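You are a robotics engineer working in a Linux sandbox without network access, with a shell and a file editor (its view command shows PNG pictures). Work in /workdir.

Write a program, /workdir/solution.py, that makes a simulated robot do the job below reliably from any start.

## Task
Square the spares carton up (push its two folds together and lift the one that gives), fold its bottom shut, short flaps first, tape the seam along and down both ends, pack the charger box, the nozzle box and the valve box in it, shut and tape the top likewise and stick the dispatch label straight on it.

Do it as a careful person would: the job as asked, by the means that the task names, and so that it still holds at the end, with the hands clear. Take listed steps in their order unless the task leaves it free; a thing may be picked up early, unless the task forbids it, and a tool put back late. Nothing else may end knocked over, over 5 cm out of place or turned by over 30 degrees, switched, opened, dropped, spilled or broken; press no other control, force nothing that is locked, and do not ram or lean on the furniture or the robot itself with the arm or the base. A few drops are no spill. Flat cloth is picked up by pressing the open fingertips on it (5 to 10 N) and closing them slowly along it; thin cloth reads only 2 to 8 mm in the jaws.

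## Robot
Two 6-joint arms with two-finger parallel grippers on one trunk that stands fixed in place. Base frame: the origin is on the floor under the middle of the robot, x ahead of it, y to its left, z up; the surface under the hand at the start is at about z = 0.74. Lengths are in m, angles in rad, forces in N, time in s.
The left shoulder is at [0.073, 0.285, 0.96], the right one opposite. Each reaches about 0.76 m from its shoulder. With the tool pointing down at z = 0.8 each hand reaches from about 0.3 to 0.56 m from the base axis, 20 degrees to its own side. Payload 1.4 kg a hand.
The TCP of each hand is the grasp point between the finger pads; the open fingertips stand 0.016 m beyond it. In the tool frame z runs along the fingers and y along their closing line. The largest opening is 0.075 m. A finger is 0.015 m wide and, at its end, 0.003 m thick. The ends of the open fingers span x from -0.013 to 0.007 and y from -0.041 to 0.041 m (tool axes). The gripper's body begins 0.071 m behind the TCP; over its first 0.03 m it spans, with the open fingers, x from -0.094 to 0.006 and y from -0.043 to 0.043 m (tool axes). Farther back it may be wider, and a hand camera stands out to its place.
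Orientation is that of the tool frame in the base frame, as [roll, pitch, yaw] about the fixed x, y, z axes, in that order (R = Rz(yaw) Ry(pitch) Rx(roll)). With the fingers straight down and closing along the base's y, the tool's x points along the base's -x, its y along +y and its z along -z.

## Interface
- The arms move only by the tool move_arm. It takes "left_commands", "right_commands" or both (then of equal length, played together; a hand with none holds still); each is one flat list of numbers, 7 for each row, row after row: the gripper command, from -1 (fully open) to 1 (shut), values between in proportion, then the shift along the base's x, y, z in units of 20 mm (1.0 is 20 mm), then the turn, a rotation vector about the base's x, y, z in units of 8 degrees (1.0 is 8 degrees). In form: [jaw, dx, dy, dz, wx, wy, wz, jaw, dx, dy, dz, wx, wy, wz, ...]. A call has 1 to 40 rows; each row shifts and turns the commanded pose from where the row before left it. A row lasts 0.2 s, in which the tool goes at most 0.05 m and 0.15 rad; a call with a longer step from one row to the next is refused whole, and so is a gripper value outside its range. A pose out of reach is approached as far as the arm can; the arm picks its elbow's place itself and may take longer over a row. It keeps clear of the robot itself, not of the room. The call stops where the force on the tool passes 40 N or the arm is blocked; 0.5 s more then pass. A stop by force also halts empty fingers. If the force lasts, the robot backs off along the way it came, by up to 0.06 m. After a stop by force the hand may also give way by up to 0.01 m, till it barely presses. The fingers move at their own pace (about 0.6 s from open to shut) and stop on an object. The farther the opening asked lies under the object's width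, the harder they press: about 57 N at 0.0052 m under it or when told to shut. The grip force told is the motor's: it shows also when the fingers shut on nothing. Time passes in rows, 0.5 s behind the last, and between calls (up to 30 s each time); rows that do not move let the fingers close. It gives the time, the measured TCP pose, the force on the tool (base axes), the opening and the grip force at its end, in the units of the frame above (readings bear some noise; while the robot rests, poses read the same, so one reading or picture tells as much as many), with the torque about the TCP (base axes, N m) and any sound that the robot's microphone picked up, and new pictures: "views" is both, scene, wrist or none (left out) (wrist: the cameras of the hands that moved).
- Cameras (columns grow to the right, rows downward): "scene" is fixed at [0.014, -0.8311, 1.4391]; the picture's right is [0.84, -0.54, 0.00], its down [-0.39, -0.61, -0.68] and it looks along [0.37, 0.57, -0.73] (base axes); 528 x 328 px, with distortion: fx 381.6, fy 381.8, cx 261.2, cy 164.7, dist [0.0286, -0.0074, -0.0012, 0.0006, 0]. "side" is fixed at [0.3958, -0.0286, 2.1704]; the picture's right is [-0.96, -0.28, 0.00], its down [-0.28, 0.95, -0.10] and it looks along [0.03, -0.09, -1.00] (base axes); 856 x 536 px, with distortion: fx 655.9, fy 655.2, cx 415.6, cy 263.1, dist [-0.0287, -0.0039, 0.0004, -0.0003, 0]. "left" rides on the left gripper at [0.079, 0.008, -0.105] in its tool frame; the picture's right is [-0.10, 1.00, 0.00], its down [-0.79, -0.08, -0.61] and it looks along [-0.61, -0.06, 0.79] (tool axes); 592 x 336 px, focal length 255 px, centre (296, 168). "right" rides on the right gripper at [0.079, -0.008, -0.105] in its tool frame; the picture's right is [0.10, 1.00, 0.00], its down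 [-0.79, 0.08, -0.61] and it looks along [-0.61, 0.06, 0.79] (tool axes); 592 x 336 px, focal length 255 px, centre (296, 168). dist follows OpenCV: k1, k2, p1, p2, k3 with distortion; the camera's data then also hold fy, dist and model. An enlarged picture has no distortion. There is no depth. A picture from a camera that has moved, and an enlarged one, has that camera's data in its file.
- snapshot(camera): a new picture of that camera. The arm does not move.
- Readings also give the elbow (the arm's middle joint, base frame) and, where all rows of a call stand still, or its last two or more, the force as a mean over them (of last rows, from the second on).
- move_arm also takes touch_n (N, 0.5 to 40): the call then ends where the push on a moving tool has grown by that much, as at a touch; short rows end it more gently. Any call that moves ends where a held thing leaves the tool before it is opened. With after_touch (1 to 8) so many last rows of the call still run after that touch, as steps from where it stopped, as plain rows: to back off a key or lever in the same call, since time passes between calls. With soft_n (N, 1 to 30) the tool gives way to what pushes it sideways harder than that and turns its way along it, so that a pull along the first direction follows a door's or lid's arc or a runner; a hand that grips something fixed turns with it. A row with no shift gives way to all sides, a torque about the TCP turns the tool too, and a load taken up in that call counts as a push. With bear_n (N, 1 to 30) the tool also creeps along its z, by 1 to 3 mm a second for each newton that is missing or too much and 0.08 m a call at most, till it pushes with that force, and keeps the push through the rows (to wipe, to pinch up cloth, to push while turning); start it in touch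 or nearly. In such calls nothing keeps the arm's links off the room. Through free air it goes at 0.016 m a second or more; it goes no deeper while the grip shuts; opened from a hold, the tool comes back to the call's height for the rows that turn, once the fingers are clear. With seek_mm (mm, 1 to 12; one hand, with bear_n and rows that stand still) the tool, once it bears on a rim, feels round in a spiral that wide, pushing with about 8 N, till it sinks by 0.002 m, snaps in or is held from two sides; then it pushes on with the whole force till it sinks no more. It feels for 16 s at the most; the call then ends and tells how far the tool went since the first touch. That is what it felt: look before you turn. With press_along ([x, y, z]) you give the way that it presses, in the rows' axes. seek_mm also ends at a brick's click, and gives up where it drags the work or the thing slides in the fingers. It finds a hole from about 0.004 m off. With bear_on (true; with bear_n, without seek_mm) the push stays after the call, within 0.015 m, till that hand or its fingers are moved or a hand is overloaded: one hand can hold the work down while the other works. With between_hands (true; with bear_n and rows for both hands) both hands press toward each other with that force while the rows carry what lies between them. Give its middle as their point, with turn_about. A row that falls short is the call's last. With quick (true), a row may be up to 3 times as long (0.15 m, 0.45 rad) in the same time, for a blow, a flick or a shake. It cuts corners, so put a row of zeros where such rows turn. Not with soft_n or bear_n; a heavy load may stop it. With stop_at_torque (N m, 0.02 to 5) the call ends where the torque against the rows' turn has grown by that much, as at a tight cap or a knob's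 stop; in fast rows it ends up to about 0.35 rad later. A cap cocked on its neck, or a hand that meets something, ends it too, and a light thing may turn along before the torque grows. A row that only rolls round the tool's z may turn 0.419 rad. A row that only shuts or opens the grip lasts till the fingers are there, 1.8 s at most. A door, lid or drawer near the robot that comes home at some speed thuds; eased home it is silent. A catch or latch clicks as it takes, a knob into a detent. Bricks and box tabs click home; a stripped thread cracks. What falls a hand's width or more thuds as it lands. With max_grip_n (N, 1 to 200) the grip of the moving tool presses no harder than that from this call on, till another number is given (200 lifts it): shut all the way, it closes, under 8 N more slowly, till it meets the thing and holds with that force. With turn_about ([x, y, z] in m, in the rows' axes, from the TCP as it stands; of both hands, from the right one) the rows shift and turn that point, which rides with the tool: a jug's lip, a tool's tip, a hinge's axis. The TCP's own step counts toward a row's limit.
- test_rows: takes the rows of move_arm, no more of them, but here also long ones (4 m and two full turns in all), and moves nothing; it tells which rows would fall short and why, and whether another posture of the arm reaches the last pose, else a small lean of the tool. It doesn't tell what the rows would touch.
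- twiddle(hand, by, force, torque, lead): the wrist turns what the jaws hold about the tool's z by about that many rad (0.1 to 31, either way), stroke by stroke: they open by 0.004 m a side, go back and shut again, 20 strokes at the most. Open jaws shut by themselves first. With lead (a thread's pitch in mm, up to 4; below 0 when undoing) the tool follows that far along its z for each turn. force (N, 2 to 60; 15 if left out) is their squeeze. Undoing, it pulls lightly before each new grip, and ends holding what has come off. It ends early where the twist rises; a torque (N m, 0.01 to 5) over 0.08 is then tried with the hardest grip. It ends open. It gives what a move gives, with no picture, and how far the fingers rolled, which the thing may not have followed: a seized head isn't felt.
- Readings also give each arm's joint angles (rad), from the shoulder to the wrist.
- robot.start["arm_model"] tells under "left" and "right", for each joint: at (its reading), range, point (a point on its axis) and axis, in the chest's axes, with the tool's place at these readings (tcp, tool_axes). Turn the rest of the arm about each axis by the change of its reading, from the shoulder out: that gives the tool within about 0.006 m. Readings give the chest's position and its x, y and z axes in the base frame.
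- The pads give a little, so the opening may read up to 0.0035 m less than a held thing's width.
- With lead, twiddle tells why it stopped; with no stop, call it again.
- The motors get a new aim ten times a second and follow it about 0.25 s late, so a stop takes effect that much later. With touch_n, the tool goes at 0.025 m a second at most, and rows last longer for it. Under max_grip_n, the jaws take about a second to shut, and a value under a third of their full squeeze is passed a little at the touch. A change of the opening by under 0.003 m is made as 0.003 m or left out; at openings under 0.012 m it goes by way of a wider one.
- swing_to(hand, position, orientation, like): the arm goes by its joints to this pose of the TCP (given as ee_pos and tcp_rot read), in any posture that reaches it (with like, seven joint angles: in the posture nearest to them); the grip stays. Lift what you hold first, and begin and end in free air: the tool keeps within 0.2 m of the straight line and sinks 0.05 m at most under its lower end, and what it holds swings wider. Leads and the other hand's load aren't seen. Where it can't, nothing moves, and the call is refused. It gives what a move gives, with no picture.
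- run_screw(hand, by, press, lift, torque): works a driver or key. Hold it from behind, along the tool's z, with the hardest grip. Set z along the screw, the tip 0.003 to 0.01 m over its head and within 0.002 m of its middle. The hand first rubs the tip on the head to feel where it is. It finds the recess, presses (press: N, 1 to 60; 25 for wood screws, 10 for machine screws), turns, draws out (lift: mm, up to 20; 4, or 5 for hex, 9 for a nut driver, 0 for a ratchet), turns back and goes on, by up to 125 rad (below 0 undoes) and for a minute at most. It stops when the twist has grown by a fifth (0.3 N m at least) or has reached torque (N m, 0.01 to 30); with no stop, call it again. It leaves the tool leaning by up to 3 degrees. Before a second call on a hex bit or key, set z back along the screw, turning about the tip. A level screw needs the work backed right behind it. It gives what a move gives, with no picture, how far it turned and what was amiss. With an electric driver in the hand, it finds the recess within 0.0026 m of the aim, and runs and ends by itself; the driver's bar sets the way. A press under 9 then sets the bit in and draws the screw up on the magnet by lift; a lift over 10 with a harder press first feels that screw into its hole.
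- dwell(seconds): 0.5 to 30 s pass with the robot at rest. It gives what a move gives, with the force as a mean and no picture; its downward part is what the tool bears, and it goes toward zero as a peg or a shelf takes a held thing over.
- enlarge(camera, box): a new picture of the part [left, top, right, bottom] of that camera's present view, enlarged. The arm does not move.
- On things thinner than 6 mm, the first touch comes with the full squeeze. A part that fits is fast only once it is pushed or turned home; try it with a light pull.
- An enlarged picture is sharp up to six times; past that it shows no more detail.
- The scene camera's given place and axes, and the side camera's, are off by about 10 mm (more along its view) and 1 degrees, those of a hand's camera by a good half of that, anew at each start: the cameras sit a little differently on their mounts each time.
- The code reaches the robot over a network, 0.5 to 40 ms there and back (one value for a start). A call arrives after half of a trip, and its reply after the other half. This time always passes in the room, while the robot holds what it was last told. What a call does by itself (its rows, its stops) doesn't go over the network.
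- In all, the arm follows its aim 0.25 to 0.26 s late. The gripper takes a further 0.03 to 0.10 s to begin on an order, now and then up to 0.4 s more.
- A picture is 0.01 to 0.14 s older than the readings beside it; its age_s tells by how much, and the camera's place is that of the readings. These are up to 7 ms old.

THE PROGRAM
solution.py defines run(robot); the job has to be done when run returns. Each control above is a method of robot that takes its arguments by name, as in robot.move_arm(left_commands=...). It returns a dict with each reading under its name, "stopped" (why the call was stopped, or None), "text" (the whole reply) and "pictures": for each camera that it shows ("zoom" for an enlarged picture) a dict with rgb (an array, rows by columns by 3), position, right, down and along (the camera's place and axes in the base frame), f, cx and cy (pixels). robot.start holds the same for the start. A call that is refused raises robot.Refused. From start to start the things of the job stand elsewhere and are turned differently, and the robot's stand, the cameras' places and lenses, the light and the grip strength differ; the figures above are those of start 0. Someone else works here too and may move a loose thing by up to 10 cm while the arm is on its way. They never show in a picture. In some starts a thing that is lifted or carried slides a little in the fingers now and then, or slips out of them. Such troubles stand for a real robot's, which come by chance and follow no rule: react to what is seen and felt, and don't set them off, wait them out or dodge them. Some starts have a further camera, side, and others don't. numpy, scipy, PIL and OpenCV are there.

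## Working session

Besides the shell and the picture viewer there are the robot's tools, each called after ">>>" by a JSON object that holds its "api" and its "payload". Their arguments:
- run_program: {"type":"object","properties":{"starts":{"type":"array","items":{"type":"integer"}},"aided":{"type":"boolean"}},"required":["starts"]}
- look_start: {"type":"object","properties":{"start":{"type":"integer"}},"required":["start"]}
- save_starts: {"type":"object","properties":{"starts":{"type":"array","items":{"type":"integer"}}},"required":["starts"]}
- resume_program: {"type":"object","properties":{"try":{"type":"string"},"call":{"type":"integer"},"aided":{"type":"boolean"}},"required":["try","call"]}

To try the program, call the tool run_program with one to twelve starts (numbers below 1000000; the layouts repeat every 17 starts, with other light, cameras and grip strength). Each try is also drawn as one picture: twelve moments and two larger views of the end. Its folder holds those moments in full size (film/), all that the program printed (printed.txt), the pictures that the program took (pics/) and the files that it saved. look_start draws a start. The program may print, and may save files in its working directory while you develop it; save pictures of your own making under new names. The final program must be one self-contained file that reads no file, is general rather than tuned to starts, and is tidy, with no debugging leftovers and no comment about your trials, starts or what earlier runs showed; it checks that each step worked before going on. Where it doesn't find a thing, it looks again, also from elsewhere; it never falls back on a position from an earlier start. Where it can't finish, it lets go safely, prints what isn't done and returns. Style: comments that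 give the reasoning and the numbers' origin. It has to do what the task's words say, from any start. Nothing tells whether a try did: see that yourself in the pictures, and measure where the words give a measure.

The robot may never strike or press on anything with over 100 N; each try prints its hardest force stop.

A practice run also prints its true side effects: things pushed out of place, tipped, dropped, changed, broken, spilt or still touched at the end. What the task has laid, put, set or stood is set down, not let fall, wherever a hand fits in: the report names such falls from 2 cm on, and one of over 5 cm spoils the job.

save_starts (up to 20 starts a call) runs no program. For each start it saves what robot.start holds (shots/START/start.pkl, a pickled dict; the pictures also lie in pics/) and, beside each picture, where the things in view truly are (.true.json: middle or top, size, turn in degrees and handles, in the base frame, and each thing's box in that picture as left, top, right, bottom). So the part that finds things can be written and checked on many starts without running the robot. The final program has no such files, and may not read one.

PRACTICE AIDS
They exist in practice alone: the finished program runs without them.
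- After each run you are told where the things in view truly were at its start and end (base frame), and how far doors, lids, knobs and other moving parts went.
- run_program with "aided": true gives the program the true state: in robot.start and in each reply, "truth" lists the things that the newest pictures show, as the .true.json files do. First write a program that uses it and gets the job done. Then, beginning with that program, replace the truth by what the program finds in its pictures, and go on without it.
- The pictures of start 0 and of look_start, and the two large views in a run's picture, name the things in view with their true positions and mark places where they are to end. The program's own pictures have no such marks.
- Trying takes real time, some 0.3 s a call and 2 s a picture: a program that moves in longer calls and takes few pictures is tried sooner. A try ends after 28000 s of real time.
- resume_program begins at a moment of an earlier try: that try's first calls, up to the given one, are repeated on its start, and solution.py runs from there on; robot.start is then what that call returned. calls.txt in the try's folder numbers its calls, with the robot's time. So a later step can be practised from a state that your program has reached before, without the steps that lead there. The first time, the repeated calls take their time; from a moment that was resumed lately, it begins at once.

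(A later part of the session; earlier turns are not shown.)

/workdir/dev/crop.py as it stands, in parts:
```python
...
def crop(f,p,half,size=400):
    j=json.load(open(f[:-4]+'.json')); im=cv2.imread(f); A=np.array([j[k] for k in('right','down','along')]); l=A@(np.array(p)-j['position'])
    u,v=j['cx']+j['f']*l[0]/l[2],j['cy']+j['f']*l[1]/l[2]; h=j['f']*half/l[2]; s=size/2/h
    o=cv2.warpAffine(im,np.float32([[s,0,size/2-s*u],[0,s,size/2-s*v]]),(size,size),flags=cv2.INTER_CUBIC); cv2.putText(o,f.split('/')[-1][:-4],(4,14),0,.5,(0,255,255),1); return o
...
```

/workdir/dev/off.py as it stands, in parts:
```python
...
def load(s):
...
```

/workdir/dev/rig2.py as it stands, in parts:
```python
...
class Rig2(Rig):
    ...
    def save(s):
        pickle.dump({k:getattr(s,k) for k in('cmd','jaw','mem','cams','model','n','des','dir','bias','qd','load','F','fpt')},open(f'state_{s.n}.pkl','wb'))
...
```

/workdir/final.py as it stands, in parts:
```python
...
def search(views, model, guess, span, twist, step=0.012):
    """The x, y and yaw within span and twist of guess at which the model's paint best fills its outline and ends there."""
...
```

```bash
cd /workdir && cat src/f_square.py
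```

```text
# ---------------------------------------------------------------------------------------------
# Squaring the carton up
# ---------------------------------------------------------------------------------------------

WORK_YAW = -62          # with the seam at this bearing, the right arm can take the gun over both ends


class Squarer(Bench):
    """Pushes the carton about, opens it into a tube and stands that on end."""

    @property
    def carton(self):
        return Carton(self.things["carton"])

    def spot(self):
        """Where both arms work best: 0.4 m out and 0.2 m to the right, if the table's edge and the leaflet allow."""
        front = leaflet_front(self.things["leaflet"]).corners()[:, 0].min()
        return next((x for x in np.arange(min(0.40, front - 0.17), 0.5, 0.005) if self.on_table(vec(x, -0.2)) > 0.12), 0.5), -0.2

    def see_carton(self, *variants, hands=HANDS):
        """Fit the carton anew from all cameras; these hands go where they see it well, and if need be both do."""
        middle, give = self.carton.centre, 10 * (not self.carton.sealed and self.carton.shear > 10)
        for hands, count in ((hands, 1), (HANDS, 3)):
            views = [view for hand in hands for view in self.look(hand, middle, 0.36, count)]
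            if self.refit("carton", views + [self.snap(hand) for hand in HANDS if hand not in hands] + self.zooms(middle, 0.3), *variants, shear=give):
                self.maybe = []
                return
        raise Trouble("the carton is not as it should be")

    def pushes(self, goal):
        """Straight pushes on the lying carton's outline [(start, direction, length)], those first that bring it nearest to goal.

        It slides as a plate whose friction acts 0.14 m from its middle; the fingertip holds within 30 degrees of square."""
        carton, arm_of_friction = self.carton, 0.14
        flat = carton.shear < 10
        half = vec(LENGTH / 2 + WIDTH / 2 * flat + BOARD, LONG_WALL / 2 + FLAP, 0)
        sides = [(side, np.cross(Z, side)) for side in (X, Y, -X, -Y) if flat or side[0]]
        reach = half * 0.8 if flat else vec(0, LONG_WALL / 2.5, 0)      # on an open tube only the walls between the flaps are firm
        starts, inward, ways = map(np.array, zip(*[(side * half + s * along * reach, -side, -turn(Z, carton.yaw + slant) @ side)
                                                   for side, along in sides for s in np.linspace(-1, 1, 7) for slant in (-25, 0, 25)]))
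        rim = np.vstack([side * half + np.linspace(-1, 1, 9)[:, None] * np.cross(Z, side) * half for side in (X, Y, -X, -Y)])
        place, yaw = np.tile(vec(*carton.centre[:2], TABLE + 0.02), (len(ways), 1)), np.full(len(ways), np.radians(carton.yaw))
        allowed = min(0.012, self.room(place[0] + rim @ turn(Z, carton.yaw).T, "carton") - 0.002)
        found, alive = [], np.ones(len(ways), bool)

        def off():
            return np.hypot(norm(place[:, :2] - vec(goal["x"], goal["y"])), 0.2 * np.radians(wrap(np.degrees(yaw) - goal["yaw"])))

        before = off()
        for step in range(1, 15):
            axes = spin(Z, yaw)
            lever = np.cross(Z, (axes @ starts[..., None])[..., 0])
            force = ways - lever * ((lever * ways).sum(1) / (arm_of_friction ** 2 + norm(lever) ** 2))[:, None]
            place, yaw = place + 0.01 * force, yaw + 0.01 * (lever * force).sum(1) / arm_of_friction ** 2
            alive &= (unit(force) * (axes @ inward[..., None])[..., 0]).sum(1) > cos(30)
            alive &= self.room(place[:, None] + rim @ np.swapaxes(axes, 1, 2), "carton") > allowed
            alive &= self.on_table(place) > min(0.11, self.on_table(carton.centre) - 0.003)
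            after = off()
            found += [(after[i], i, 0.01 * step) for i in np.flatnonzero(alive & (after < before - 0.006))]
        height = TABLE + 0.018 * (not flat)     # a push higher up would shear the tube
        best = {i: length for _, i, length in sorted(found, reverse=True)}
        order = dict.fromkeys(i for _, i, _ in sorted(found))
        return [(vec(*carton.centre[:2], height) + turn(Z, carton.yaw) @ starts[i], ways[i], best[i]) for i in order]

    def shove(self, goal):
        """One push with a fingertip toward the goal; False if there is none that helps."""
        carton = self.carton

        def ways(R):
            first = start - 0.022 * direction
            lift = Z * 0.004 * (self.on_table(first) < 0.01)        # to pass over the table's edge
            before, end = tip_at(first + lift, R, 0), tip_at(start + lift / 2 + (length - 0.004) * direction, R, 0, 1.5 * direction)
            return [before.back(0.05), before.shifted(Z * 0.006), before, end, end.shifted(-0.02 * direction).back(0.04)]

        def score(hand, R):
            # A finger that leans into its way digs into the table, as friction swings it down.
            arm = self.arms[hand]
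            give = arm.give(arm.joints(ways(R)[2])[0])[2]
            return min(self.comfort(hand, ways(R)[:3], "carton", touched=carton.blocks()), self.comfort(hand, ways(R)[3:], "carton"),
                       1 if start[2] > TABLE else 1.2 - give @ direction / give[2])

        for start, direction, length in self.pushes(goal)[:40]:
            options = [(abs(tilt) / 150 + abs(off) / 400 + abs(roll) / 400, hand, pointing(bearing(start - arm.mount) + off, tilt, roll))
                       for hand, arm in self.arms.items() for tilt in (-45, -25, 0, 20, 45) for off in (-50, 0, 50) for roll in (-60, 0, 60)]
            (hand, R), ease = self.choose(score, options)
            if ease > 0.3:
                break
        else:
            return False
        self.park(self.other(hand).name)
        self.travel(hand, ways(R)[0])
        self.maybe = [dict(zip("xy", carton.centre + direction * length * 0.7))]
        self.rig.move(speed=0.08, **{hand: ways(R)[1]})
        self.rig.trim(hand)
        self.rig.move(speed=0.05, **{hand: ways(R)[2:]})
        self.see_carton({}, *self.maybe, hands=[hand])
        return True

    def clear_gun(self):
        """Get the tape gun out of the carton's way; gives whether it was moved."""
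        raise NotImplementedError

    def bring(self, yaw, ease, enough):
        """Push the carton to a place near the work spot, till ease(carton) says that the next step has room enough."""
        def score(goal):
            return min(ease(goal), self.room(goal.points(), "carton") / 0.02)

        if ease(self.carton) < enough:
            x, y = self.spot()
            places = [((abs(dx - 0.04) + abs(dy + 0.04)) * 2 + abs(twist) / 100, self.carton.but(x=x + dx, y=y + dy, yaw=yaw + twist))
                      for dx in (0.02, 0.04, 0.06) for dy in (0.04, 0, -0.04, -0.08, -0.12, -0.16) for twist in (-12, 0, 12)]
            (goal,), best = self.choose(score, places)
            if best < 0.7 and self.clear_gun():
                (goal,), best = self.choose(score, places)
            self.note("bring", goal.centre, goal.yaw, best, truth=False)
            for _ in range(12):
                if not self.shove(goal.values) or ease(self.carton) > enough:
                    break
        if ease(self.carton) < enough - 0.6:
            raise Trouble("the carton could not be pushed to a place with room")

    @staticmethod
    def squeeze(carton, steps, slide, lean, left_ahead, right_ahead):
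        """Waypoints of both hands' shut fingertips at the two folds, for steps of (shear, force, share of the slide).

        The left one leans toward its fold and is pressed on the table as a stop. The right one stands upright
        and takes its fold up along the arc. Once the tube is well open, both slide it to the right. Then the right
        finger leans over its fold and bears down on it, so that friction on the table can take the left one's place."""
        u, w = carton.u, carton.w
        fold = vec(*carton.centre[:2], TABLE) - u * ((LENGTH + WIDTH * cos(carton.shear)) / 2 + 0.006)
        upright, left, right = frame(-Z, -w), [], []
        for shear, force, share in steps:
            shear = max(shear, carton.shear * (share == 0))
            at, wall, anchored, over = fold + u * slide * share, u * cos(shear) + Z * sin(shear), shear < 62, ramp(shear, 100, 30)
            R = turn(w, -lean - (45 - lean) * share) @ turn(u, left_ahead) @ upright
            left.append(tip_at(at - u * (0.005 + 0.008 * (force == 0)) + wall * 0.028 * (not anchored), R, 0, u * force - Z * (2 + 0.6 * force) * (anchored and force > 0)))
            # The fold rides 8 to 20 mm up the finger's outer face, which flares by 15 degrees.
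            face = turn(w, -15 - 20 * over) @ np.column_stack([u, Z])
            tip = WIDTH * wall + face @ vec(0.004, -min(0.008 + 0.00012 * shear, 0.02, WIDTH * sin(shear) - 0.003))
            R = turn(w, -20 * over) @ turn(u, right_ahead + 0.2 * min(shear, 90)) @ upright
            right.append(tip_at(at + u * (LENGTH + 0.002 + 0.024 * (force == 0)) + tip, R, 0, -u * force - Z * 5 * over * (force > 0)))
        return left, right

    def plan_squeeze(self, carton):
        """The slide and the hands' leans that suit this place best, and how well they do."""
        steps = [(0, 0, 0), (30, 1, 0), (65, 1, 0), (65, 1, 0.5), (65, 1, 1), (110, 1, 1)]

        def tube(slide, shear):
            x, y, _ = carton.centre + carton.u * slide
            return carton.but(x=x, y=y).sheared(shear)

        def ways(*plan):
            return [[path[0].shifted(Z * 0.04)] + path for path in self.squeeze(carton, steps, *plan)]

        # The slide makes room for the tube to lean out over its left fold, and brings it to the work spot.
        room = {slide: self.room(tube(slide, 140).points(), "carton") / 0.02 for slide in np.arange(0, 0.15, 0.02)}
        options = [(abs(tube(slide, 85).centre[1] - self.spot()[1]) * 3 + (35 - lean) / 60 + abs(ahead - 10) / 200, slide, lean, ahead)
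                   for slide in room for lean in (35, 25, 15) for ahead in (10, 25, 40)]
        left, left_ease = self.choose(lambda s, *o: min(room[s], self.comfort("left", ways(s, *o, 0)[0], "carton")), options)
        right, right_ease = self.choose(lambda a: min(self.comfort("right", ways(*left, a)[1], "carton", beside=ways(*left, a)[0]),
                                                      self.comfort("right", self.squeeze(carton, [(142, 1, 1)], *left, a)[1], "carton")),
                                        [(abs(ahead - 10) / 200, ahead) for ahead in (-20, -5, 10, 25, 40)])
        return min(left_ease, right_ease), left + right, tube(left[0], 85)

    def square(self):
        """Push the folds together, lift the right one, and bend the tube past square so that it stays open."""
        def both(carton):
            ease, _, tube = self.plan_squeeze(carton)
            return min(ease, self.plan_rearing(tube)[0] - 0.2) if ease > 0 else ease

        self.bring(-85, both, 0.4)
        carton, rig, left = self.carton, self.rig, self.arms["left"]
        ease, plan, tube = self.plan_squeeze(carton)
        self.note("plan", np.array(plan), ease)

        def go(*steps, share=0, hands=HANDS, **options):
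            ways = self.squeeze(carton, [(*step, share) for step in steps], *plan)
            rig.move(**{hand: way for hand, way in zip(HANDS, ways) if hand in hands}, **options)
            self.note(steps[-1], span())

        def span():
            return norm(left.tip() - self.arms["right"].tip())

        def starts(height):
            return {hand: way.shifted(Z * height) for hand, (way,) in zip(HANDS, self.squeeze(carton, [(0, 0, 0)], *plan))}

        self.park(*HANDS)
        for hand, way in starts(0.04).items():
            self.travel(hand, way)
        self.glance("carton", *HANDS)
        carton = self.carton
        self.maybe = [carton.values, tube.values]
        rig.move(speed=0.06, **starts(0.005))
        rig.trim(*HANDS)
        go((0, 2), (0, 5), speed=0.03)
        if left.miss()[2] > 0.006:
            raise Trouble("the left fingertip did not get down to the table")
        if carton.shear < 12:
            go((15, 12), speed=0.03, wait=0.4)
            flat = span()
            # The creases give at 15 to 20 N. The soft wrists bear that only briefly, so it comes as a short push.
            for force in (26, 29, 32):
                go((15, 15), (15, force), (15, force), (18, 15), (24, 14), (30, 12), rate=60, wait=0.4)
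                if span() < flat - 0.006:
                    break
                go((15, 12), speed=0.04)
            # With the fold up by 30 degrees, the fingertips are about 12 mm nearer to each other.
            if not 0.006 < flat - span() < 0.03:
                raise Trouble("the fold did not give")
        go((45, 8), (58, 5), (65, 4), speed=0.05)
        go((65, 4), (78, 3.5), (90, 3), (100, 2.5), (110, 2), share=1, speed=0.06)
        rig.move(left=[left.here().back(0.05), left.here().back(0.1).shifted(Z * 0.02 - carton.u * 0.03)])
        self.note("left off")
        self.park("left")
        # A crease keeps about 0.6 of the farthest bend.
        go((120, 1), (130, 0.7), (142, 0.5), share=1, hands=["right"], speed=0.05, wait=2)
        go((125, 0.1), (110, 0.1), (95, 0.1), (80, 0), share=1, hands=["right"], speed=0.07)
        rig.move(right=self.arms["right"].here().shifted(Z * 0.04 + carton.u * 0.03))
        self.things["carton"] = tube.values
        self.see_carton({}, tube.sheared(58).values, tube.sheared(30).values)
        if self.carton.shear < 70:
            raise Trouble("the tube did not stay open")

    @staticmethod
    def rearing(carton, goal, along, slant, lead):
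        """The left hand's waypoints for taking the tube by its upper flap and rolling it onto its far end at goal:
        two that bring the open fingers round the flap, and those from the grip to the set-down.

        The fingers lie slanted on the flap, so that the roll is mostly one of the wrist. To keep the hand above the
        robot's plate, the flap is first bent up by lead degrees. Past 45 degrees the tube's foot would dig into the table
        if it were dragged, so the tube is carried clear, sagging on the crease, then set down and tipped upright."""
        tool = frame(vec(sin(slant), 0, -cos(slant)), -vec(cos(slant), 0, sin(slant)))
        foot = -vec(0, WIDTH / 2 + BOARD, carton.foot)
        first, last = (c.centre + c.axes @ foot for c in (carton, goal))
        sag = 9 + lead / 4

        def way(angle, lift, bend, jaw=0):
            share = min(angle / 75, 1)
            hinge, out, _ = carton.flap("far", -bend)
            grip = (hinge + out * (FLAP - 0.019) + carton.u * along - first) @ carton.axes
            level = turn(Z, carton.yaw + share * wrap(goal.yaw - carton.yaw))
            return Way(first + share * (last - first) + Z * lift + level @ turn(X, 90 - angle) @ grip, level @ turn(X, 90 - angle - bend) @ tool, jaw)

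        around = Way(way(0, 0, 0).p, way(0, 0, lead).R, 0.05)
        return [around.shifted(0.04 * turn(carton.u, -lead / 2) @ -carton.w), around, way(0, 0, lead, 0.03)] \
            + [way(angle, 0.035 * min(angle / 45, 1), np.interp(angle, (0, 50), (lead, sag))) for angle in range(15, 76, 10)] \
            + [way(75, 0, sag), way(83, 0, sag / 2), way(90, 0, 0)]

    def plan_rearing(self, carton):
        """The place to stand the tube at and the grip that suit it best, and how well they do."""
        x, y = self.spot()
        goals = [(abs(dx) * 4 + abs(dy) * 4 + abs(twist) / 50, carton.but(x=x + dx, y=y + dy, yaw=WORK_YAW + twist, lying=False))
                 for dx in (-0.02, 0, 0.02, 0.04) for dy in (-0.06, -0.03, 0) for twist in (-10, 0)]
        (goal,), _ = self.choose(lambda goal: min(1, self.room(goal.points(), "carton") / 0.03), goals)

        grips = [(abs(along + 0.04) * 3 + abs(slant - 58) / 100 + lead / 100, along, slant, lead)
                 for along in (-0.01, -0.04, -0.07) for slant in (45, 58, 70, 80) for lead in (12, 25, 38)]
        grip, ease = self.choose(lambda *grip: self.comfort("left", self.rearing(carton, goal, *grip), "carton"), grips)
        return ease, goal, grip

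    def stand_up(self):
        """Stand the open tube on its far end."""
        self.bring(-80, lambda carton: self.plan_rearing(carton)[0], 0.05)
        rig, left = self.rig, self.arms["left"]
        ease, goal, grip = self.plan_rearing(self.carton)
        self.note("plan", np.array(grip), ease, goal.centre)
        self.park("right")
        self.travel("left", self.rearing(self.carton, goal, *grip)[0])
        self.glance("carton", "left")
        ways = self.rearing(self.carton, goal, *grip)
        self.maybe = [self.carton.values, goal.values, dict(self.carton.values, x=goal.values["x"], y=goal.values["y"], yaw=goal.yaw)]
        rig.move(speed=0.06, left=ways[:3])
        rig.grip("left", 0)
        if not left.holds():
            raise Trouble("the flap was missed")
        rig.move(speed=0.08, swivel=23, left=ways[3:-3])
        self.note("up", left.width)
        rig.move(speed=0.05, left=ways[-3:])
        self.things["carton"] = goal.values
        rig.grip("left", 0.045)
        rig.move(speed=0.08, left=left.here().back(0.06).shifted(Z * 0.02))
        self.see_carton()
```

```bash
cd /workdir && cat dev/G dev/S dev/W dev/R; cat dev/h.py | head -220
```

```text
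#!/usr/bin/env python
"""G RUN from to [width]: the log between two calls, compact"""
import sys,glob,re
d=glob.glob(f'/workdir/runs/{sys.argv[1]}*')[0]; a,b=int(sys.argv[2]),int(sys.argv[3]); W=int(sys.argv[4]) if len(sys.argv)>4 else 190
for l in open(d+'/log.txt'):
    m=re.match(r'\[(\d+) (\d+)s\] (.*)',l)
    if m and a<=int(m[1])<=b and "heard: rip'" not in l:
        x=m[3]
        for p,q in((r'wall\(([-0-9.]+),([-0-9.]+),([-0-9.]+)\)',r'\1,\2,\3'),('miss|felt',''),(' (left|right) end ',' '),(r'\[ +','['),(r'  +',' '),(r'\. ',' '),(r'\.\]',']'),(r' t -,-,-,-| b -,-,-,-',''),(r'(\| *)+$',''),(r'\| \|','|'),(' tilt 90','')): x=re.sub(p,q,x)
        print(m[1],x[:W])
#!/usr/bin/env python
"""S RUN n [width]: sheet of the last n pictures of a run (or of named ones) -> pics/a.png"""
import sys,glob
from PIL import Image
d=glob.glob(f'/workdir/runs/{sys.argv[1]}*')[0]; a=sys.argv[2:]
fs=sorted(glob.glob(d+'/pics/*.png'),key=lambda f:int(f.split('/')[-1].split('_')[0]))
fs=fs[-int(a[0][1:]):] if a[0][0]=='-' else [glob.glob(d+f'/pics/{int(k):03d}_*.png')[0] if k.isdigit() else d+'/'+k for k in a]
W=560; ims=[Image.open(f).convert('RGB') for f in fs]; ims=[i.resize((W,int(i.height*W/i.width))) for i in ims]
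H=max(i.height for i in ims); C=min(len(ims),2 if len(ims)<5 else 3); S=Image.new('RGB',(W*C,H*-(-len(ims)//C)))
for k,i in enumerate(ims): S.paste(i,((k%C)*W,(k//C)*H))
S.save('/workdir/pics/a.png'); print([f.split('/')[-1] for f in fs])
#!/bin/bash
# W [STATE] [limit]: dev solution.py for the whole job
s=None; [ -n "$1" -a "$1" != - ] && s="'$1'"
printf "import sys; sys.path.insert(0,'/workdir/dev')\nfrom h import *\ndef run(robot): whole(robot,$s,${2:-4})\n" > /workdir/solution.py
#!/bin/bash
# R STATE 'python body' : writes a dev solution.py that restores STATE (or begins, with -)
if [ "$1" = - ]; then init='b,d=begin(robot)'; else init="b,d=restore(robot,'$1.pkl')"; fi
cat > /workdir/solution.py <<F
import sys; sys.path.insert(0,'/workdir/dev')
from h import *
def run(robot):
    try: $init
    except Trouble: return
    def body():
$(echo "$2" | sed 's/^/        /')
    try: body()
    except Trouble: d.log('FAILED'); dump(b)
    except Exception: d.log(traceback.format_exc()[-900:])
F
"""dev harness: builds src/*.py into the module job, logs, pickles"""
import os
os.environ.setdefault('OPENBLAS_NUM_THREADS','1'); os.environ.setdefault('OMP_NUM_THREADS','1')
import sys,glob,pickle,time,types,json,traceback,hashlib
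SRC=''.join(open(f).read() for f in sorted(glob.glob('/workdir/src/*.py')))
INRUN='/runs/' in os.getcwd()
path=os.path.abspath('job_src.txt') if INRUN else '/tmp/job_src.py'
open(path,'w').write(SRC)
job=types.ModuleType('job'); sys.modules['job']=job; exec(compile(SRC,path,'exec'),job.__dict__)
from job import *
cv2.setNumThreads(1)
np.set_printoptions(precision=3,suppress=True,linewidth=220,legacy='1.25')
Top=[c for c in job.__dict__.values() if isinstance(c,type) and issubclass(c,Bench)][-1]
def things(r): return {t['name'].replace('spares carton','c'):t for t in r.get('truth') or []}
VERBOSE=[0]; DEV=[]
class Dev:
    """wraps the robot: counts calls, keeps the truth, logs"""
    def __init__(s,robot,n=0):
        s.robot=robot; s.start=robot.start; s.Refused=robot.Refused; s.n=n; s.T=things(robot.start); s.fresh=set(s.T); s.t=robot.start.get('time_s',0); s.f=open('log.txt','w') if INRUN else sys.stdout; s.last=robot.start; DEV.append(s)
    def log(s,*a): print(f'[{s.n} {s.t:.0f}s]',*a,file=s.f); s.f.flush()
    def __getattr__(s,name):
        def call(**k):
            r=getattr(s.robot,name)(**k); s.n+=1; s.t=r.get('time_s',s.t); s.last=r
            if name in('snapshot','enlarge'): t=things(r); s.T.update(t); s.fresh=set(t)
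            x=[l[:90] for l in r['text'].split('\n') if l.lower().startswith(('heard','sound'))]+[l[:5]+l[l.find('(row'):][:110] for l in r['text'].split('\n') if 'out of reach' in l]
            if VERBOSE[0] and name=='move_arm': s.log([l for l in r['text'].split('\n') if not l.startswith(('left_','right_','time_s','chest'))])
            if x: s.log('  ',x)
            return r
        return call
def dump(b,name=None):
    r=b.rig.robot; b.rig.robot=None
    for v in b.first.values(): v.maps={}
    try: pickle.dump((b.__dict__,r.n,r.T),open(name or f'state_{r.n}.pkl','wb'))
    finally: b.rig.robot=r
def old(b):
    c=b.things['carton']; [b.__dict__.setdefault(k,v) for k,v in dict(whim=0.,stuck=0,rubbed=False,label=None,packed=[],taped=0,maybe=[],gun_home=None,gun_left=None,taken=None).items()]; b.taken=b.taken if b.taken and len(b.taken)==4 else None
    if 'table_edges' not in b.__dict__: b.table_edges=np.array([[-1.,0,b.table_edge],[0,1,-.4]])
    if 'gains' not in b.__dict__:
        b.gains={k:np.ones(3) for k in b.errors}
        for v in b.first.values(): v.gains=b.gains
    if 'rests' in c: r=c.pop('rests'); c.update(lying=r=='lying',sealed=r=='base')
def restore(robot,name):
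    D,n,T=pickle.load(open(name if name[0]=='/' else '/workdir/runs/'+name,'rb')); b=Top.__new__(Top); b.__dict__.update(D)
    [a.__dict__.setdefault('unsure',False) for a in b.arms.values()]
    old(b); d=Dev(robot,n); d.T=dict(T,**d.T); b.rig.robot=d; b.rig.read(robot.start); return b,d
def begin(robot):
    """a bench after its survey, from the cache if this start was surveyed before"""
    d=Dev(robot); b=Top(d); f='/workdir/dev/cache/'+hashlib.md5(np.round(robot.start['pictures']['scene']['position'],4).tobytes()).hexdigest()[:8]+'.pkl'
    if os.path.exists(f):
        b.things,e,b.table_edges,T=pickle.load(open(f,'rb')); b.unseen=[]; old(b); d.T=dict(T,**d.T)
        for k in e: b.errors[k][:]=e[k]
    else:
        b.survey(); pickle.dump((b.things,b.errors,b.table_edges,d.T),open(f,'wb')); d.log(compare(b,d.T),b.spot())
    return b,d
JLOG=[]
_call=Rig.call
def call(r,control,**k):
    o=_call(r,control,**k)
    if control=='move_arm' and INRUN:
        for a in r.arms.values():
            if a.name+'_commands' in k: JLOG.append((r.robot.n,a.name,a.solve(*a.command)[0],a.q,a.aim,a.drift.copy(),a.bias.copy(),a.push,a.weight,sys._getframe(2).f_code.co_name))
        if len(JLOG)%20<2: pickle.dump(JLOG,open('joints.pkl','wb'))
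    return o
Rig.call=call
def cstr(T,fresh=None):
    g=lambda n:(T['c '+n]['now'] if 'c '+n in T and (fresh is None or 'c '+n in fresh) else None)
    f=lambda v:'-' if v is None else '%.0f'%v if abs(v)>9 or abs(v)<1 else '%.1f'%v
    t=T.get('c') if fresh is None or 'c' in fresh else None
    sh=[v for v in(g('left wall'),g('right wall')) if v is not None]
    o='sh '+f(sh[0] if sh else None)
    for e in('bottom','top'): o+=' %s '%e[0]+','.join(f(g(f'{k} {e} flap')) for k in('left','right','front','back'))
    if t: o+=' wall(%.3f,%.3f,%.3f) yaw %.0f tilt %.0f'%(*t['centre'],t['yaw'],t['tilt'])
    return o
def note(b,*a,truth=True):
    d=b.rig.robot; o=''
    if a[0]=='DONE' and INRUN: dump(b)
    if truth and INRUN and d.start.get('truth') is not None:
        d.snapshot(camera='side' if 'side' in b.first else 'scene'); o=cstr(d.T,d.fresh)
    d.log(*[round(x,3) if isinstance(x,float) else x for x in a],'|',o,'|',*['%s miss%s felt%s'%(h[0],np.round(r.miss()*1e3).astype(int),np.round(r.felt()).astype(int)) for h,r in b.arms.items() if r.push.any()])
Bench.note=note
def vstr(f): return ' '.join('%s %s'%(k,('%.3f' if k in'xy' else '%.0f')%v) for k,v in f.items() if isinstance(v,(int,float)) and v)+' (%.2f %d)'%(getattr(f,'support',0),getattr(f,'count',0))
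_refit=Bench.refit
def refit(b,name,views,*a,**k):
    old=b.things[name]; ok=_refit(b,name,views,*a,**k); f=b.things[name]; d=b.rig.robot; who=sys._getframe(1).f_code.co_name
    if who=='glance' and (name!=sys._getframe(1).f_locals['target']) and np.hypot(f['x']-old['x'],f['y']-old['y'])<.008: return ok
    d.log(who,name,vstr(f) if ok else 'NOT FOUND','|',cstr(d.T,d.fresh) if name=='carton' else compare(b,d.T,name))
    if INRUN:
        for v in views: v.maps={}
        pickle.dump((name,old,f,views,d.T),open(f'fit_{d.n}{name[0]}.pkl','wb'))
    return ok
Bench.refit=refit
def compare(b,T,only=None):
    o=[]
    for n,tn,dy,per in(('gun','red tape gun',0,360),('feeder','dispatch label',90,360),('leaflet','carton leaflet',90,360),('charger box',0,0,180),('nozzle box',0,0,180),('valve box',0,90,180)):
        t=T.get(tn or n); v=b.things.get(n)
        if only and n!=only: continue
        if t and v: o.append('%s %d,%d,%.0f(%.2f %d)'%(n[:3],(v['x']-t['centre'][0])*1e3,(v['y']-t['centre'][1])*1e3,wrap(v['yaw']-t['yaw']-dy,per),getattr(v,'support',0),getattr(v,'count',0)))
        elif not v: o.append(n[:3]+' MISSING')
    return ' '.join(o)
def steps(b,d,*names):
    """run steps, saving the state after each"""
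    try:
        for n in names:
            getattr(b,n)() if isinstance(n,str) else n(); dump(b); d.log('DONE',n if isinstance(n,str) else '')
    finally: d.log('cpu %.0f'%time.process_time())
def why(b,hand,ways,*without,touched=(),beside=None):
    a=b.arms[hand]; o=[]
    for i,w in enumerate(ways):
        q,sp=a.joints(w); m=np.minimum(q-RANGE[:,0],RANGE[:,1]-q)-vec(0,0,0,0,.25,0); S=a.spheres(q,ways[0].jaw)
        body=np.delete(S,15+np.flatnonzero(hand_spheres(0)[:,2]>TIP-.04),axis=0)
        g={n:min(k.gap(S).min() for k in obstacle(n,v)) for n,v in b.things.items() if n not in without}
        g.update(table=(body[:,2]-body[:,3]).min()-TABLE,self=sphere_gap(S[15:],S[:9]),body=min(k.gap(S[3:]).min() for k in BODY))
        if len(touched): g['touched']=min(k.gap(body).min() for k in touched)
        if beside: ot=b.arms[HANDS[hand=='left']]; bw=beside[min(i,len(beside)-1)]; g['arm']=sphere_gap(S,ot.spheres(ot.joints(bw)[0],beside[0].jaw))
        n=min(g,key=g.get); o.append('J%d %.2f%s %s %d'%(m.argmin()+1,m.min(),' reach %.3f'%sp if sp<.03 else '',n[:5],g[n]*1e3))
    return ' | '.join(o)

_init=Trouble.__init__
def tinit(s,*a):
    _init(s,*a)
    if DEV: DEV[-1].log('trouble:',str(a[0])[:150],[f'{f.name}:{f.lineno}' for f in traceback.extract_stack()[:-1] if 'job_src' in f.filename][-4:])
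Trouble.__init__=tinit

SPLIT=[0]
_move=Rig.move
def move(r,speed=.1,swivel=35,rate=20,wait=0,**ways):
    n=max(len(w) if isinstance(w,list) else 1 for w in ways.values())
    if not SPLIT[0] or n==1: return _move(r,speed,swivel,rate,wait,**ways)
    ways={k:w if isinstance(w,list) else [w] for k,w in ways.items()}
    for i in range(n):
        _move(r,speed,swivel,rate,wait*(i==n-1),**{k:w[min(i,len(w)-1)] for k,w in ways.items()}); SPLIT[0].note('  .',i)
Rig.move=move

def note_gun(b,f,views,hand):
    d=b.rig.robot; p,R,_=b.arms[hand].true(); o,a=held(f); n=min([n for n in ('red tape gun',*BOXES) if n in d.T],key=lambda n:norm(d.T[n]['centre']-p),default=None); t=d.T.get(n)
    d.log('held slid',np.round(f['slid']*1e3),'turned',np.round(np.degrees(f['turned'])),'(%.2f %d)'%(f.support,f.count),'| vs truth',np.round((p+R@o-t['centre'])*1e3) if t and n in d.fresh else '-')
    if INRUN:
        for v in views: v.maps={}
        pickle.dump((f,views,d.T),open(f'gun_{d.n}.pkl','wb'))
Bench.note_gun=note_gun
def note_crash(b,e):
    if not isinstance(e,Trouble): b.rig.robot.log('CRASH',traceback.format_exc()[-700:])
Bench.note_crash=note_crash
_att=Job.attempt
def attempt(b,step,*a):
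    t=b.taped; ok=_att(b,step,*a)
    if ok and step.__name__ not in('check_hold','get_clear','put_back','take_stock'): b.note('DONE',step.__name__,*a,t,truth=False)
    return ok
Job.attempt=attempt
def peek(b,tag):
    d=b.rig.robot
    if INRUN:
        v=b.first['side' if 'side' in b.first else 'scene']; b.zooms(b.carton.top+Z*.02,.13); t=d.T.get('dispatch label') or {}
        d.log(tag,t.get('centre'),t.get('yaw'),t.get('tilt'),t.get('foot_top_z'),cstr(d.T,d.fresh)[-42:],*[np.round(a.miss()*1e3) for a in b.arms.values()])
Bench.peek=peek
_post=Arm.posture; BENT=[0]
def posture(a,way):
    q=_post(a,way); t=np.degrees(norm(rotvec(a.true(q)[1]@way.R.T)))
    if t>BENT[0]+2.5 and DEV:
        BENT[0]=t; DEV[-1].log('bent',a.name,round(t),'J%d'%(np.argmin(np.minimum(q-RANGE[:,0],RANGE[:,1]-q)-vec(0,0,0,0,.1,0))+1),[f.name for f in traceback.extract_stack()[:-1] if 'job_src' in f.filename][-3:-1])
    if t<.5 and a.name==getattr(Arm,'last',None): BENT[0]=0
    if t>=.5: Arm.last=a.name
    return q
Arm.posture=posture
def whole(robot,state=None,limit=4):
    """the whole job, with logs; gives up after so many recoveries"""
    if state: b,d=restore(robot,state+'.pkl')
    else: d=Dev(robot); b=Top(d)
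    count=[0]; ts=Job.take_stock; sv=Bench.survey
    def take_stock(s):
        count[0]+=1
        if count[0]>limit: raise KeyboardInterrupt
        ts(s); d.log('RECOVERED'); dump(s)
    def survey(s): sv(s); d.log(compare(s,d.T),np.round(s.spot(),3),np.round(list(s.gains.values()),2)[:,::2].ravel())
    Job.take_stock=take_stock; Bench.survey=survey
    try:
        b.work(b.next_step); left=b.finish(); d.log('END',left,compare(b,d.T,'gun'))
    except KeyboardInterrupt: d.log('GAVE UP')
    except Exception: d.log('CRASH',traceback.format_exc()[-900:])
    d.log('cpu %.0f'%time.process_time())
```

```bash
cd /workdir && dev/G 084_start7 380 470 230; ls runs/084_start7
```

```text
381   | sh 88 b 90,116,-3.9,-12 t -,0,1,1 0.292,-0.253,0.877 yaw -66 | l [1 1 0] [-1 1 0] r [5 -6 3] [0 1 -1]
383   | sh 88 b 90,124,-3.9,-12 t -,0,1,1 0.292,-0.253,0.877 yaw -66 | l [1 1 0] [-1 2 0] r [6 -6 3] [0 0 -2]
385   | sh 88 b 90,131,-3.9,-12 t -,0,1,1 0.292,-0.253,0.877 yaw -66 | l [1 1 0] [-1 2 0] r [6 -7 3] [0 0 -2]
387   | sh 88 b 90,139,-3.9,-12 t -,0,1,1 0.292,-0.253,0.877 yaw -66 | l [1 1 0] [-1 2 0] r [4 -7 3] [0 -1 -2]
389   | sh 88 b 90,146,-3.9,-12 t -,0,1,1 0.292,-0.253,0.877 yaw -66 | l [1 1 -1] [-1 3 0] r [3 -9 2] [0 -1 -1]
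391   | sh 88 b 90,151,-3.9,-12 t -,0,1,1 0.292,-0.253,0.877 yaw -66 | l [1 1 0] [-1 3 0] r [2 -9 2] [0 -1 -1]
400 see_carton carton 90 88 near -4 far -12 x 0.385 y -0.217 yaw -67 shear 87 (0.58 215) | sh 88 b 90,91,-1.2,-12 t -,0,1,1 0.292,-0.253,0.876 yaw -66
400 plan left 8/57 8/50 0.643 
400 plan right 125/42 125/49 125/57 0.829 
407 glance carton 86 92 near -1 far -13 x 0.382 y -0.217 yaw -65 shear 88 (0.55 237) | sh 88 b 90,91,-1.2,-12 t 0,-,1.0,1 0.292,-0.253,0.876 yaw -66
411   | sh 88 b 90,91,1.4,-5.0 t 0,-,2.7,0 0.289,-0.254,0.876 yaw -66 | l [4 -2 -7] [-3 2 2] r [4 2 1] [0 -1 2]
413   | sh 88 b 90,91,5.7,-0 t 0,-,1.7,0 0.289,-0.257,0.876 yaw -65 | l [0 -4 -9] [-4 1 2] r [-2 2 -2] [1 0 2]
416   | sh 90 b 90,91,6.9,8.2 t 0,-,2.4,0 0.324,-0.277,0.876 yaw -52 tilt 88 | l [-2 -2 5] [-2 -2 -1] r [6 -1 2] [1 1 1]
420   | sh 92 b 90,91,9,18 t 0,-,4.5,0 0.324,-0.277,0.876 yaw -52 | l [4 5 -6] [-5 -2 -1] r [-4 -3 -4] [3 1 1]
423   | sh 92 b 90,91,16,38 t 0,-,2.3,2.7 0.327,-0.274,0.876 yaw -52 | l [7 5 -16] [-7 0 0] r [-11 -6 -11] [5 3 -1]
427   | sh 88 b 89,90,8.6,26 t 0,-,-1,1.4 0.358,-0.265,0.890 yaw -43 tilt 95 | l [-12 1 -10] [1 -1 -1] r [11 -5 -1] [-2 0 2]
431   | sh 88 b 89,90,8.6,26 t 0,-,-1,1.4 0.360,-0.262,0.894 yaw -43 tilt 96 | l [-2 1 -22] [-2 3 3] r [-1 -1 -5] [-1 -1 3]
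435   | sh 88 b 90,90,8.6,26 t 0,-,-1,2.0 0.363,-0.257,0.899 yaw -44 tilt 98 | l [2 0 -19] [-2 3 3] r [-4 0 -4] [0 -1 1]
439   | sh 90 b 96,90,7.4,26 t 0,-,-1,3.0 0.355,-0.238,0.879 yaw -53 tilt 91 | l [-7 15 -32] [-1 1 0] r [-13 0 -14] [1 -1 0]
445 see_carton carton 86 92 near 50 far 50 x 0.430 y -0.181 yaw -52 shear 88 (0.35 128) | sh 88 b 90,90,7.3,26 t 0,-,-0,2.5 0.350,-0.236,0.876 yaw -53
445 DONE shut 0 
452 refresh gun x 0.343 y -0.643 yaw 27 (0.38 109) | gun 19,6,1(0.38 109)
452 plan hold 0/34 0/29 0.776 
456 glance carton 86 90 near 6 far 50 x 0.432 y -0.180 yaw -52 shear 92 (0.46 108) | sh 88 b 90,90,7.3,26 t 0,-,-0,- 0.350,-0.236,0.876 yaw -53
457 trouble: the left arm cannot reach [0.38 -0.12 1.09] ['hold_shut:1872', 'press:1680', 'move:445', 'posture:278']
466 trouble: the right hand did not arrive ['see_carton:1386', 'look:1148', 'travel:1037', 'travel:564']
466 plan left 8/50 0.777 
466 plan right 95/58 95/50 95/42 95/34 110/25 -1.258 
466 trouble: the right hand has no room at the carton ['attempt:2625', 'shut:1848', 'fold_longs:1816', 'come_to:1728']
468 bent right 3 J4 ['attempt', 'get_clear']
calls.txt
film
film.png
fit_104c.pkl
fit_113c.pkl
fit_121c.pkl
fit_147c.pkl
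fit_153c.pkl
fit_169c.pkl
fit_175c.pkl
fit_175n.pkl
fit_175v.pkl
fit_181g.pkl
fit_188c.pkl
fit_201c.pkl
fit_206c.pkl
fit_220c.pkl
fit_227c.pkl
fit_258c.pkl
fit_265c.pkl
fit_303c.pkl
fit_310c.pkl
fit_355c.pkl
fit_362c.pkl
fit_400c.pkl
fit_407c.pkl
fit_445c.pkl
fit_452g.pkl
fit_456c.pkl
fit_72g.pkl
fit_86g.pkl
fit_95c.pkl
job_src.txt
joints.pkl
log.txt
pics
printed.txt
solution.py
state_147.pkl
state_181.pkl
state_201.pkl
state_445.pkl
state_68.pkl
```

```bash
cd /workdir && grep -n "" runs/084_start7/calls.txt | sed -n '400,440p' | cut -c1-110; ls runs/084_start7/pics | awk -F_ '{print $1}' | tail -1; python - <<'E'
import re
n=0
for l in open('/workdir/runs/084_start7/calls.txt'):
    if 'snapshot' in l or 'enlarge' in l:
        n+=1
        k=int(re.match(r'\s*(\d+)',l)[1])
        if 400<=k<=440: print(k,n,l.strip()[:70])
E
```

```text
400:400 608.3 s enlarge
401:401 618.0 s move_arm
402:402 621.9 s move_arm
403:403 626.2 s move_arm
404:404 626.3 s snapshot
405:405 626.3 s snapshot
406:406 626.3 s enlarge
407:407 626.3 s enlarge
408:408 629.1 s move_arm
409:409 629.8 s move_arm
410:410 630.9 s move_arm
411:411 630.9 s snapshot
412:412 632.0 s move_arm
413:413 632.0 s snapshot
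414:414 633.0 s move_arm
415:415 633.7 s move_arm
416:416 633.7 s snapshot
417:417 634.7 s move_arm
418:418 635.6 s move_arm
419:419 636.4 s move_arm
420:420 636.4 s snapshot
421:421 637.3 s move_arm
422:422 638.2 s move_arm
423:423 638.2 s snapshot
424:424 639.3 s move_arm
425:425 640.0 s move_arm
426:426 640.8 s move_arm
427:427 640.8 s snapshot
428:428 641.7 s move_arm
429:429 642.4 s move_arm
430:430 643.2 s move_arm
431:431 643.2 s snapshot
432:432 644.3 s move_arm
433:433 645.0 s move_arm
434:434 645.8 s move_arm
435:435 645.8 s snapshot
436:436 646.8 s move_arm
437:437 647.5 s move_arm
438:438 648.2 s move_arm
439:439 648.3 s snapshot
440:440 653.8 s dwell
537
400 184 400 608.3 s enlarge
404 185 404 626.3 s snapshot
405 186 405 626.3 s snapshot
406 187 406 626.3 s enlarge
407 188 407 626.3 s enlarge
411 189 411 630.9 s snapshot
413 190 413 632.0 s snapshot
416 191 416 633.7 s snapshot
420 192 420 636.4 s snapshot
423 193 423 638.2 s snapshot
427 194 427 640.8 s snapshot
431 195 431 643.2 s snapshot
435 196 435 645.8 s snapshot
439 197 439 648.3 s snapshot
```

```bash
cd /workdir && ls runs/084_start7/pics | sed -n '186,204p' | tr '\n' ' '; python - <<'E'
from PIL import Image
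import glob
d='/workdir/runs/084_start7/pics/'
fs=sorted(glob.glob(d+'*.png'),key=lambda f:int(f.split('/')[-1].split('_')[0]))
sel=[f for f in fs if 185<=int(f.split('/')[-1].split('_')[0])<=197]
print([f.split('/')[-1] for f in sel])
for f in sel: print(Image.open(f).size,end=' ')
E
```

```text
217_zoom.png 218_zoom.json 218_zoom.png 223_side.json 223_side.png 228_left.json 228_left.png 230_right.json 230_right.png 231_zoom.json 231_zoom.png 232_zoom.json 232_zoom.png 236_right.json 236_right.png 237_zoom.json 237_zoom.png 238_zoom.json 238_zoom.png ['193_left.png', '196_right.png', '197_zoom.png']
(592, 336) (592, 336) (528, 328) 
```

```bash
cd /workdir && python - <<'E'
from PIL import Image
import glob
d='/workdir/runs/084_start7/pics/'
fs=sorted(glob.glob(d+'*.png'),key=lambda f:int(f.split('/')[-1].split('_')[0]))
sel=[f for f in fs if 400<=int(f.split('/')[-1].split('_')[0])<=445]
print([f.split('/')[-1] for f in sel])
sel=[f for f in sel if 'side' in f][:6]
S=Image.new('RGB',(1200,800))
for k,f in enumerate(sel):
    im=Image.open(f).convert('RGB'); 
    if k==0: print(im.size)
    import json
    j=json.load(open(f[:-3]+'json'))
    import numpy as np
    p=np.array([.39,-.22,.98])-j['position']; u=j['cx']+j['f']*(p@j['right'])/(p@j['along']); v=j['cy']+j['f']*(p@j['down'])/(p@j['along'])
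    r=int(j['f']*.22/(p@j['along']))
    S.paste(im.crop((int(u-r),int(v-r),int(u+r),int(v+r))).resize((400,400),Image.LANCZOS),((k%3)*400,(k//3)*400))
S.save('pics/a.png')
E
```

```text
['400_zoom.png', '405_side.png', '407_side.png', '409_side.png', '411_side.png', '413_side.png', '415_side.png', '417_side.png', '419_side.png', '421_side.png', '424_side.png', '426_side.png', '428_side.png', '430_side.png', '436_left.png', '437_right.png', '438_zoom.png', '439_zoom.png', '443_left.png', '444_right.png', '445_zoom.png']
(856, 536)
```

```bash
cd /workdir && cat > dev/P <<'E'
#!/usr/bin/env python
"""P RUN from to [x y z radius] : pictures taken between two calls (cropped round a point for fixed cameras) -> pics/a.png"""
import sys,glob,re,json
import numpy as np
from PIL import Image,ImageDraw
d=glob.glob(f'/workdir/runs/{sys.argv[1]}*')[0]; a,b=int(sys.argv[2]),int(sys.argv[3]); P=[float(v) for v in sys.argv[4:8]] or [.42,-.22,.95,.24]
kind=sys.argv[8] if len(sys.argv)>8 else ''
calls=[int(l.split()[0]) for l in open(d+'/calls.txt') if re.search('snapshot|enlarge',l)]
fs=[f for f in sorted(glob.glob(d+'/pics/*.png'),key=lambda f:int(f.split('/')[-1].split('_')[0])) if int(f.split('/')[-1].split('_')[0])>0]
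calls=calls[-len(fs):] if len(calls)>=len(fs) else [0]*(len(fs)-len(calls))+calls
sel=[(c,f) for c,f in zip(calls,fs) if a<=c<=b and kind in f.split('/')[-1]]
if len(sel)>9: sel=[sel[int(i)] for i in np.linspace(0,len(sel)-1,9)]
W=400 if len(sel)>4 else 560; C=3 if len(sel)>4 else min(2,len(sel)); H=W*3//4; S=Image.new('RGB',(W*C,H*-(-len(sel)//C)))
for k,(c,f) in enumerate(sel):
    im=Image.open(f).convert('RGB')
    if re.search('side|scene',f.split('/')[-1]):
        j=json.load(open(f[:-3]+'json')); p=np.array(P[:3])-j['position']; z=p@j['along']; u=j['cx']+j['f']*(p@j['right'])/z; v=j['cy']+j['f']*(p@j['down'])/z; r=j['f']*P[3]/z
        im=im.crop((int(u-r),int(v-r*.75),int(u+r),int(v+r*.75)))
    s=min(W/im.width,H/im.height); im=im.resize((int(im.width*s),int(im.height*s)),Image.LANCZOS); ImageDraw.Draw(im).text((4,4),str(c),fill='yellow')
    S.paste(im,((k%C)*W,(k//C)*H))
S.save('/workdir/pics/a.png'); print([(c,f.split('/')[-1]) for c,f in sel])
E
chmod +x dev/P; dev/P 084_start7 404 431
```

```text
[(404, '443_left.png'), (405, '444_right.png'), (406, '445_zoom.png'), (407, '446_zoom.png'), (413, '453_side.png'), (416, '456_side.png'), (420, '460_side.png'), (423, '463_side.png'), (431, '471_side.png')]
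```

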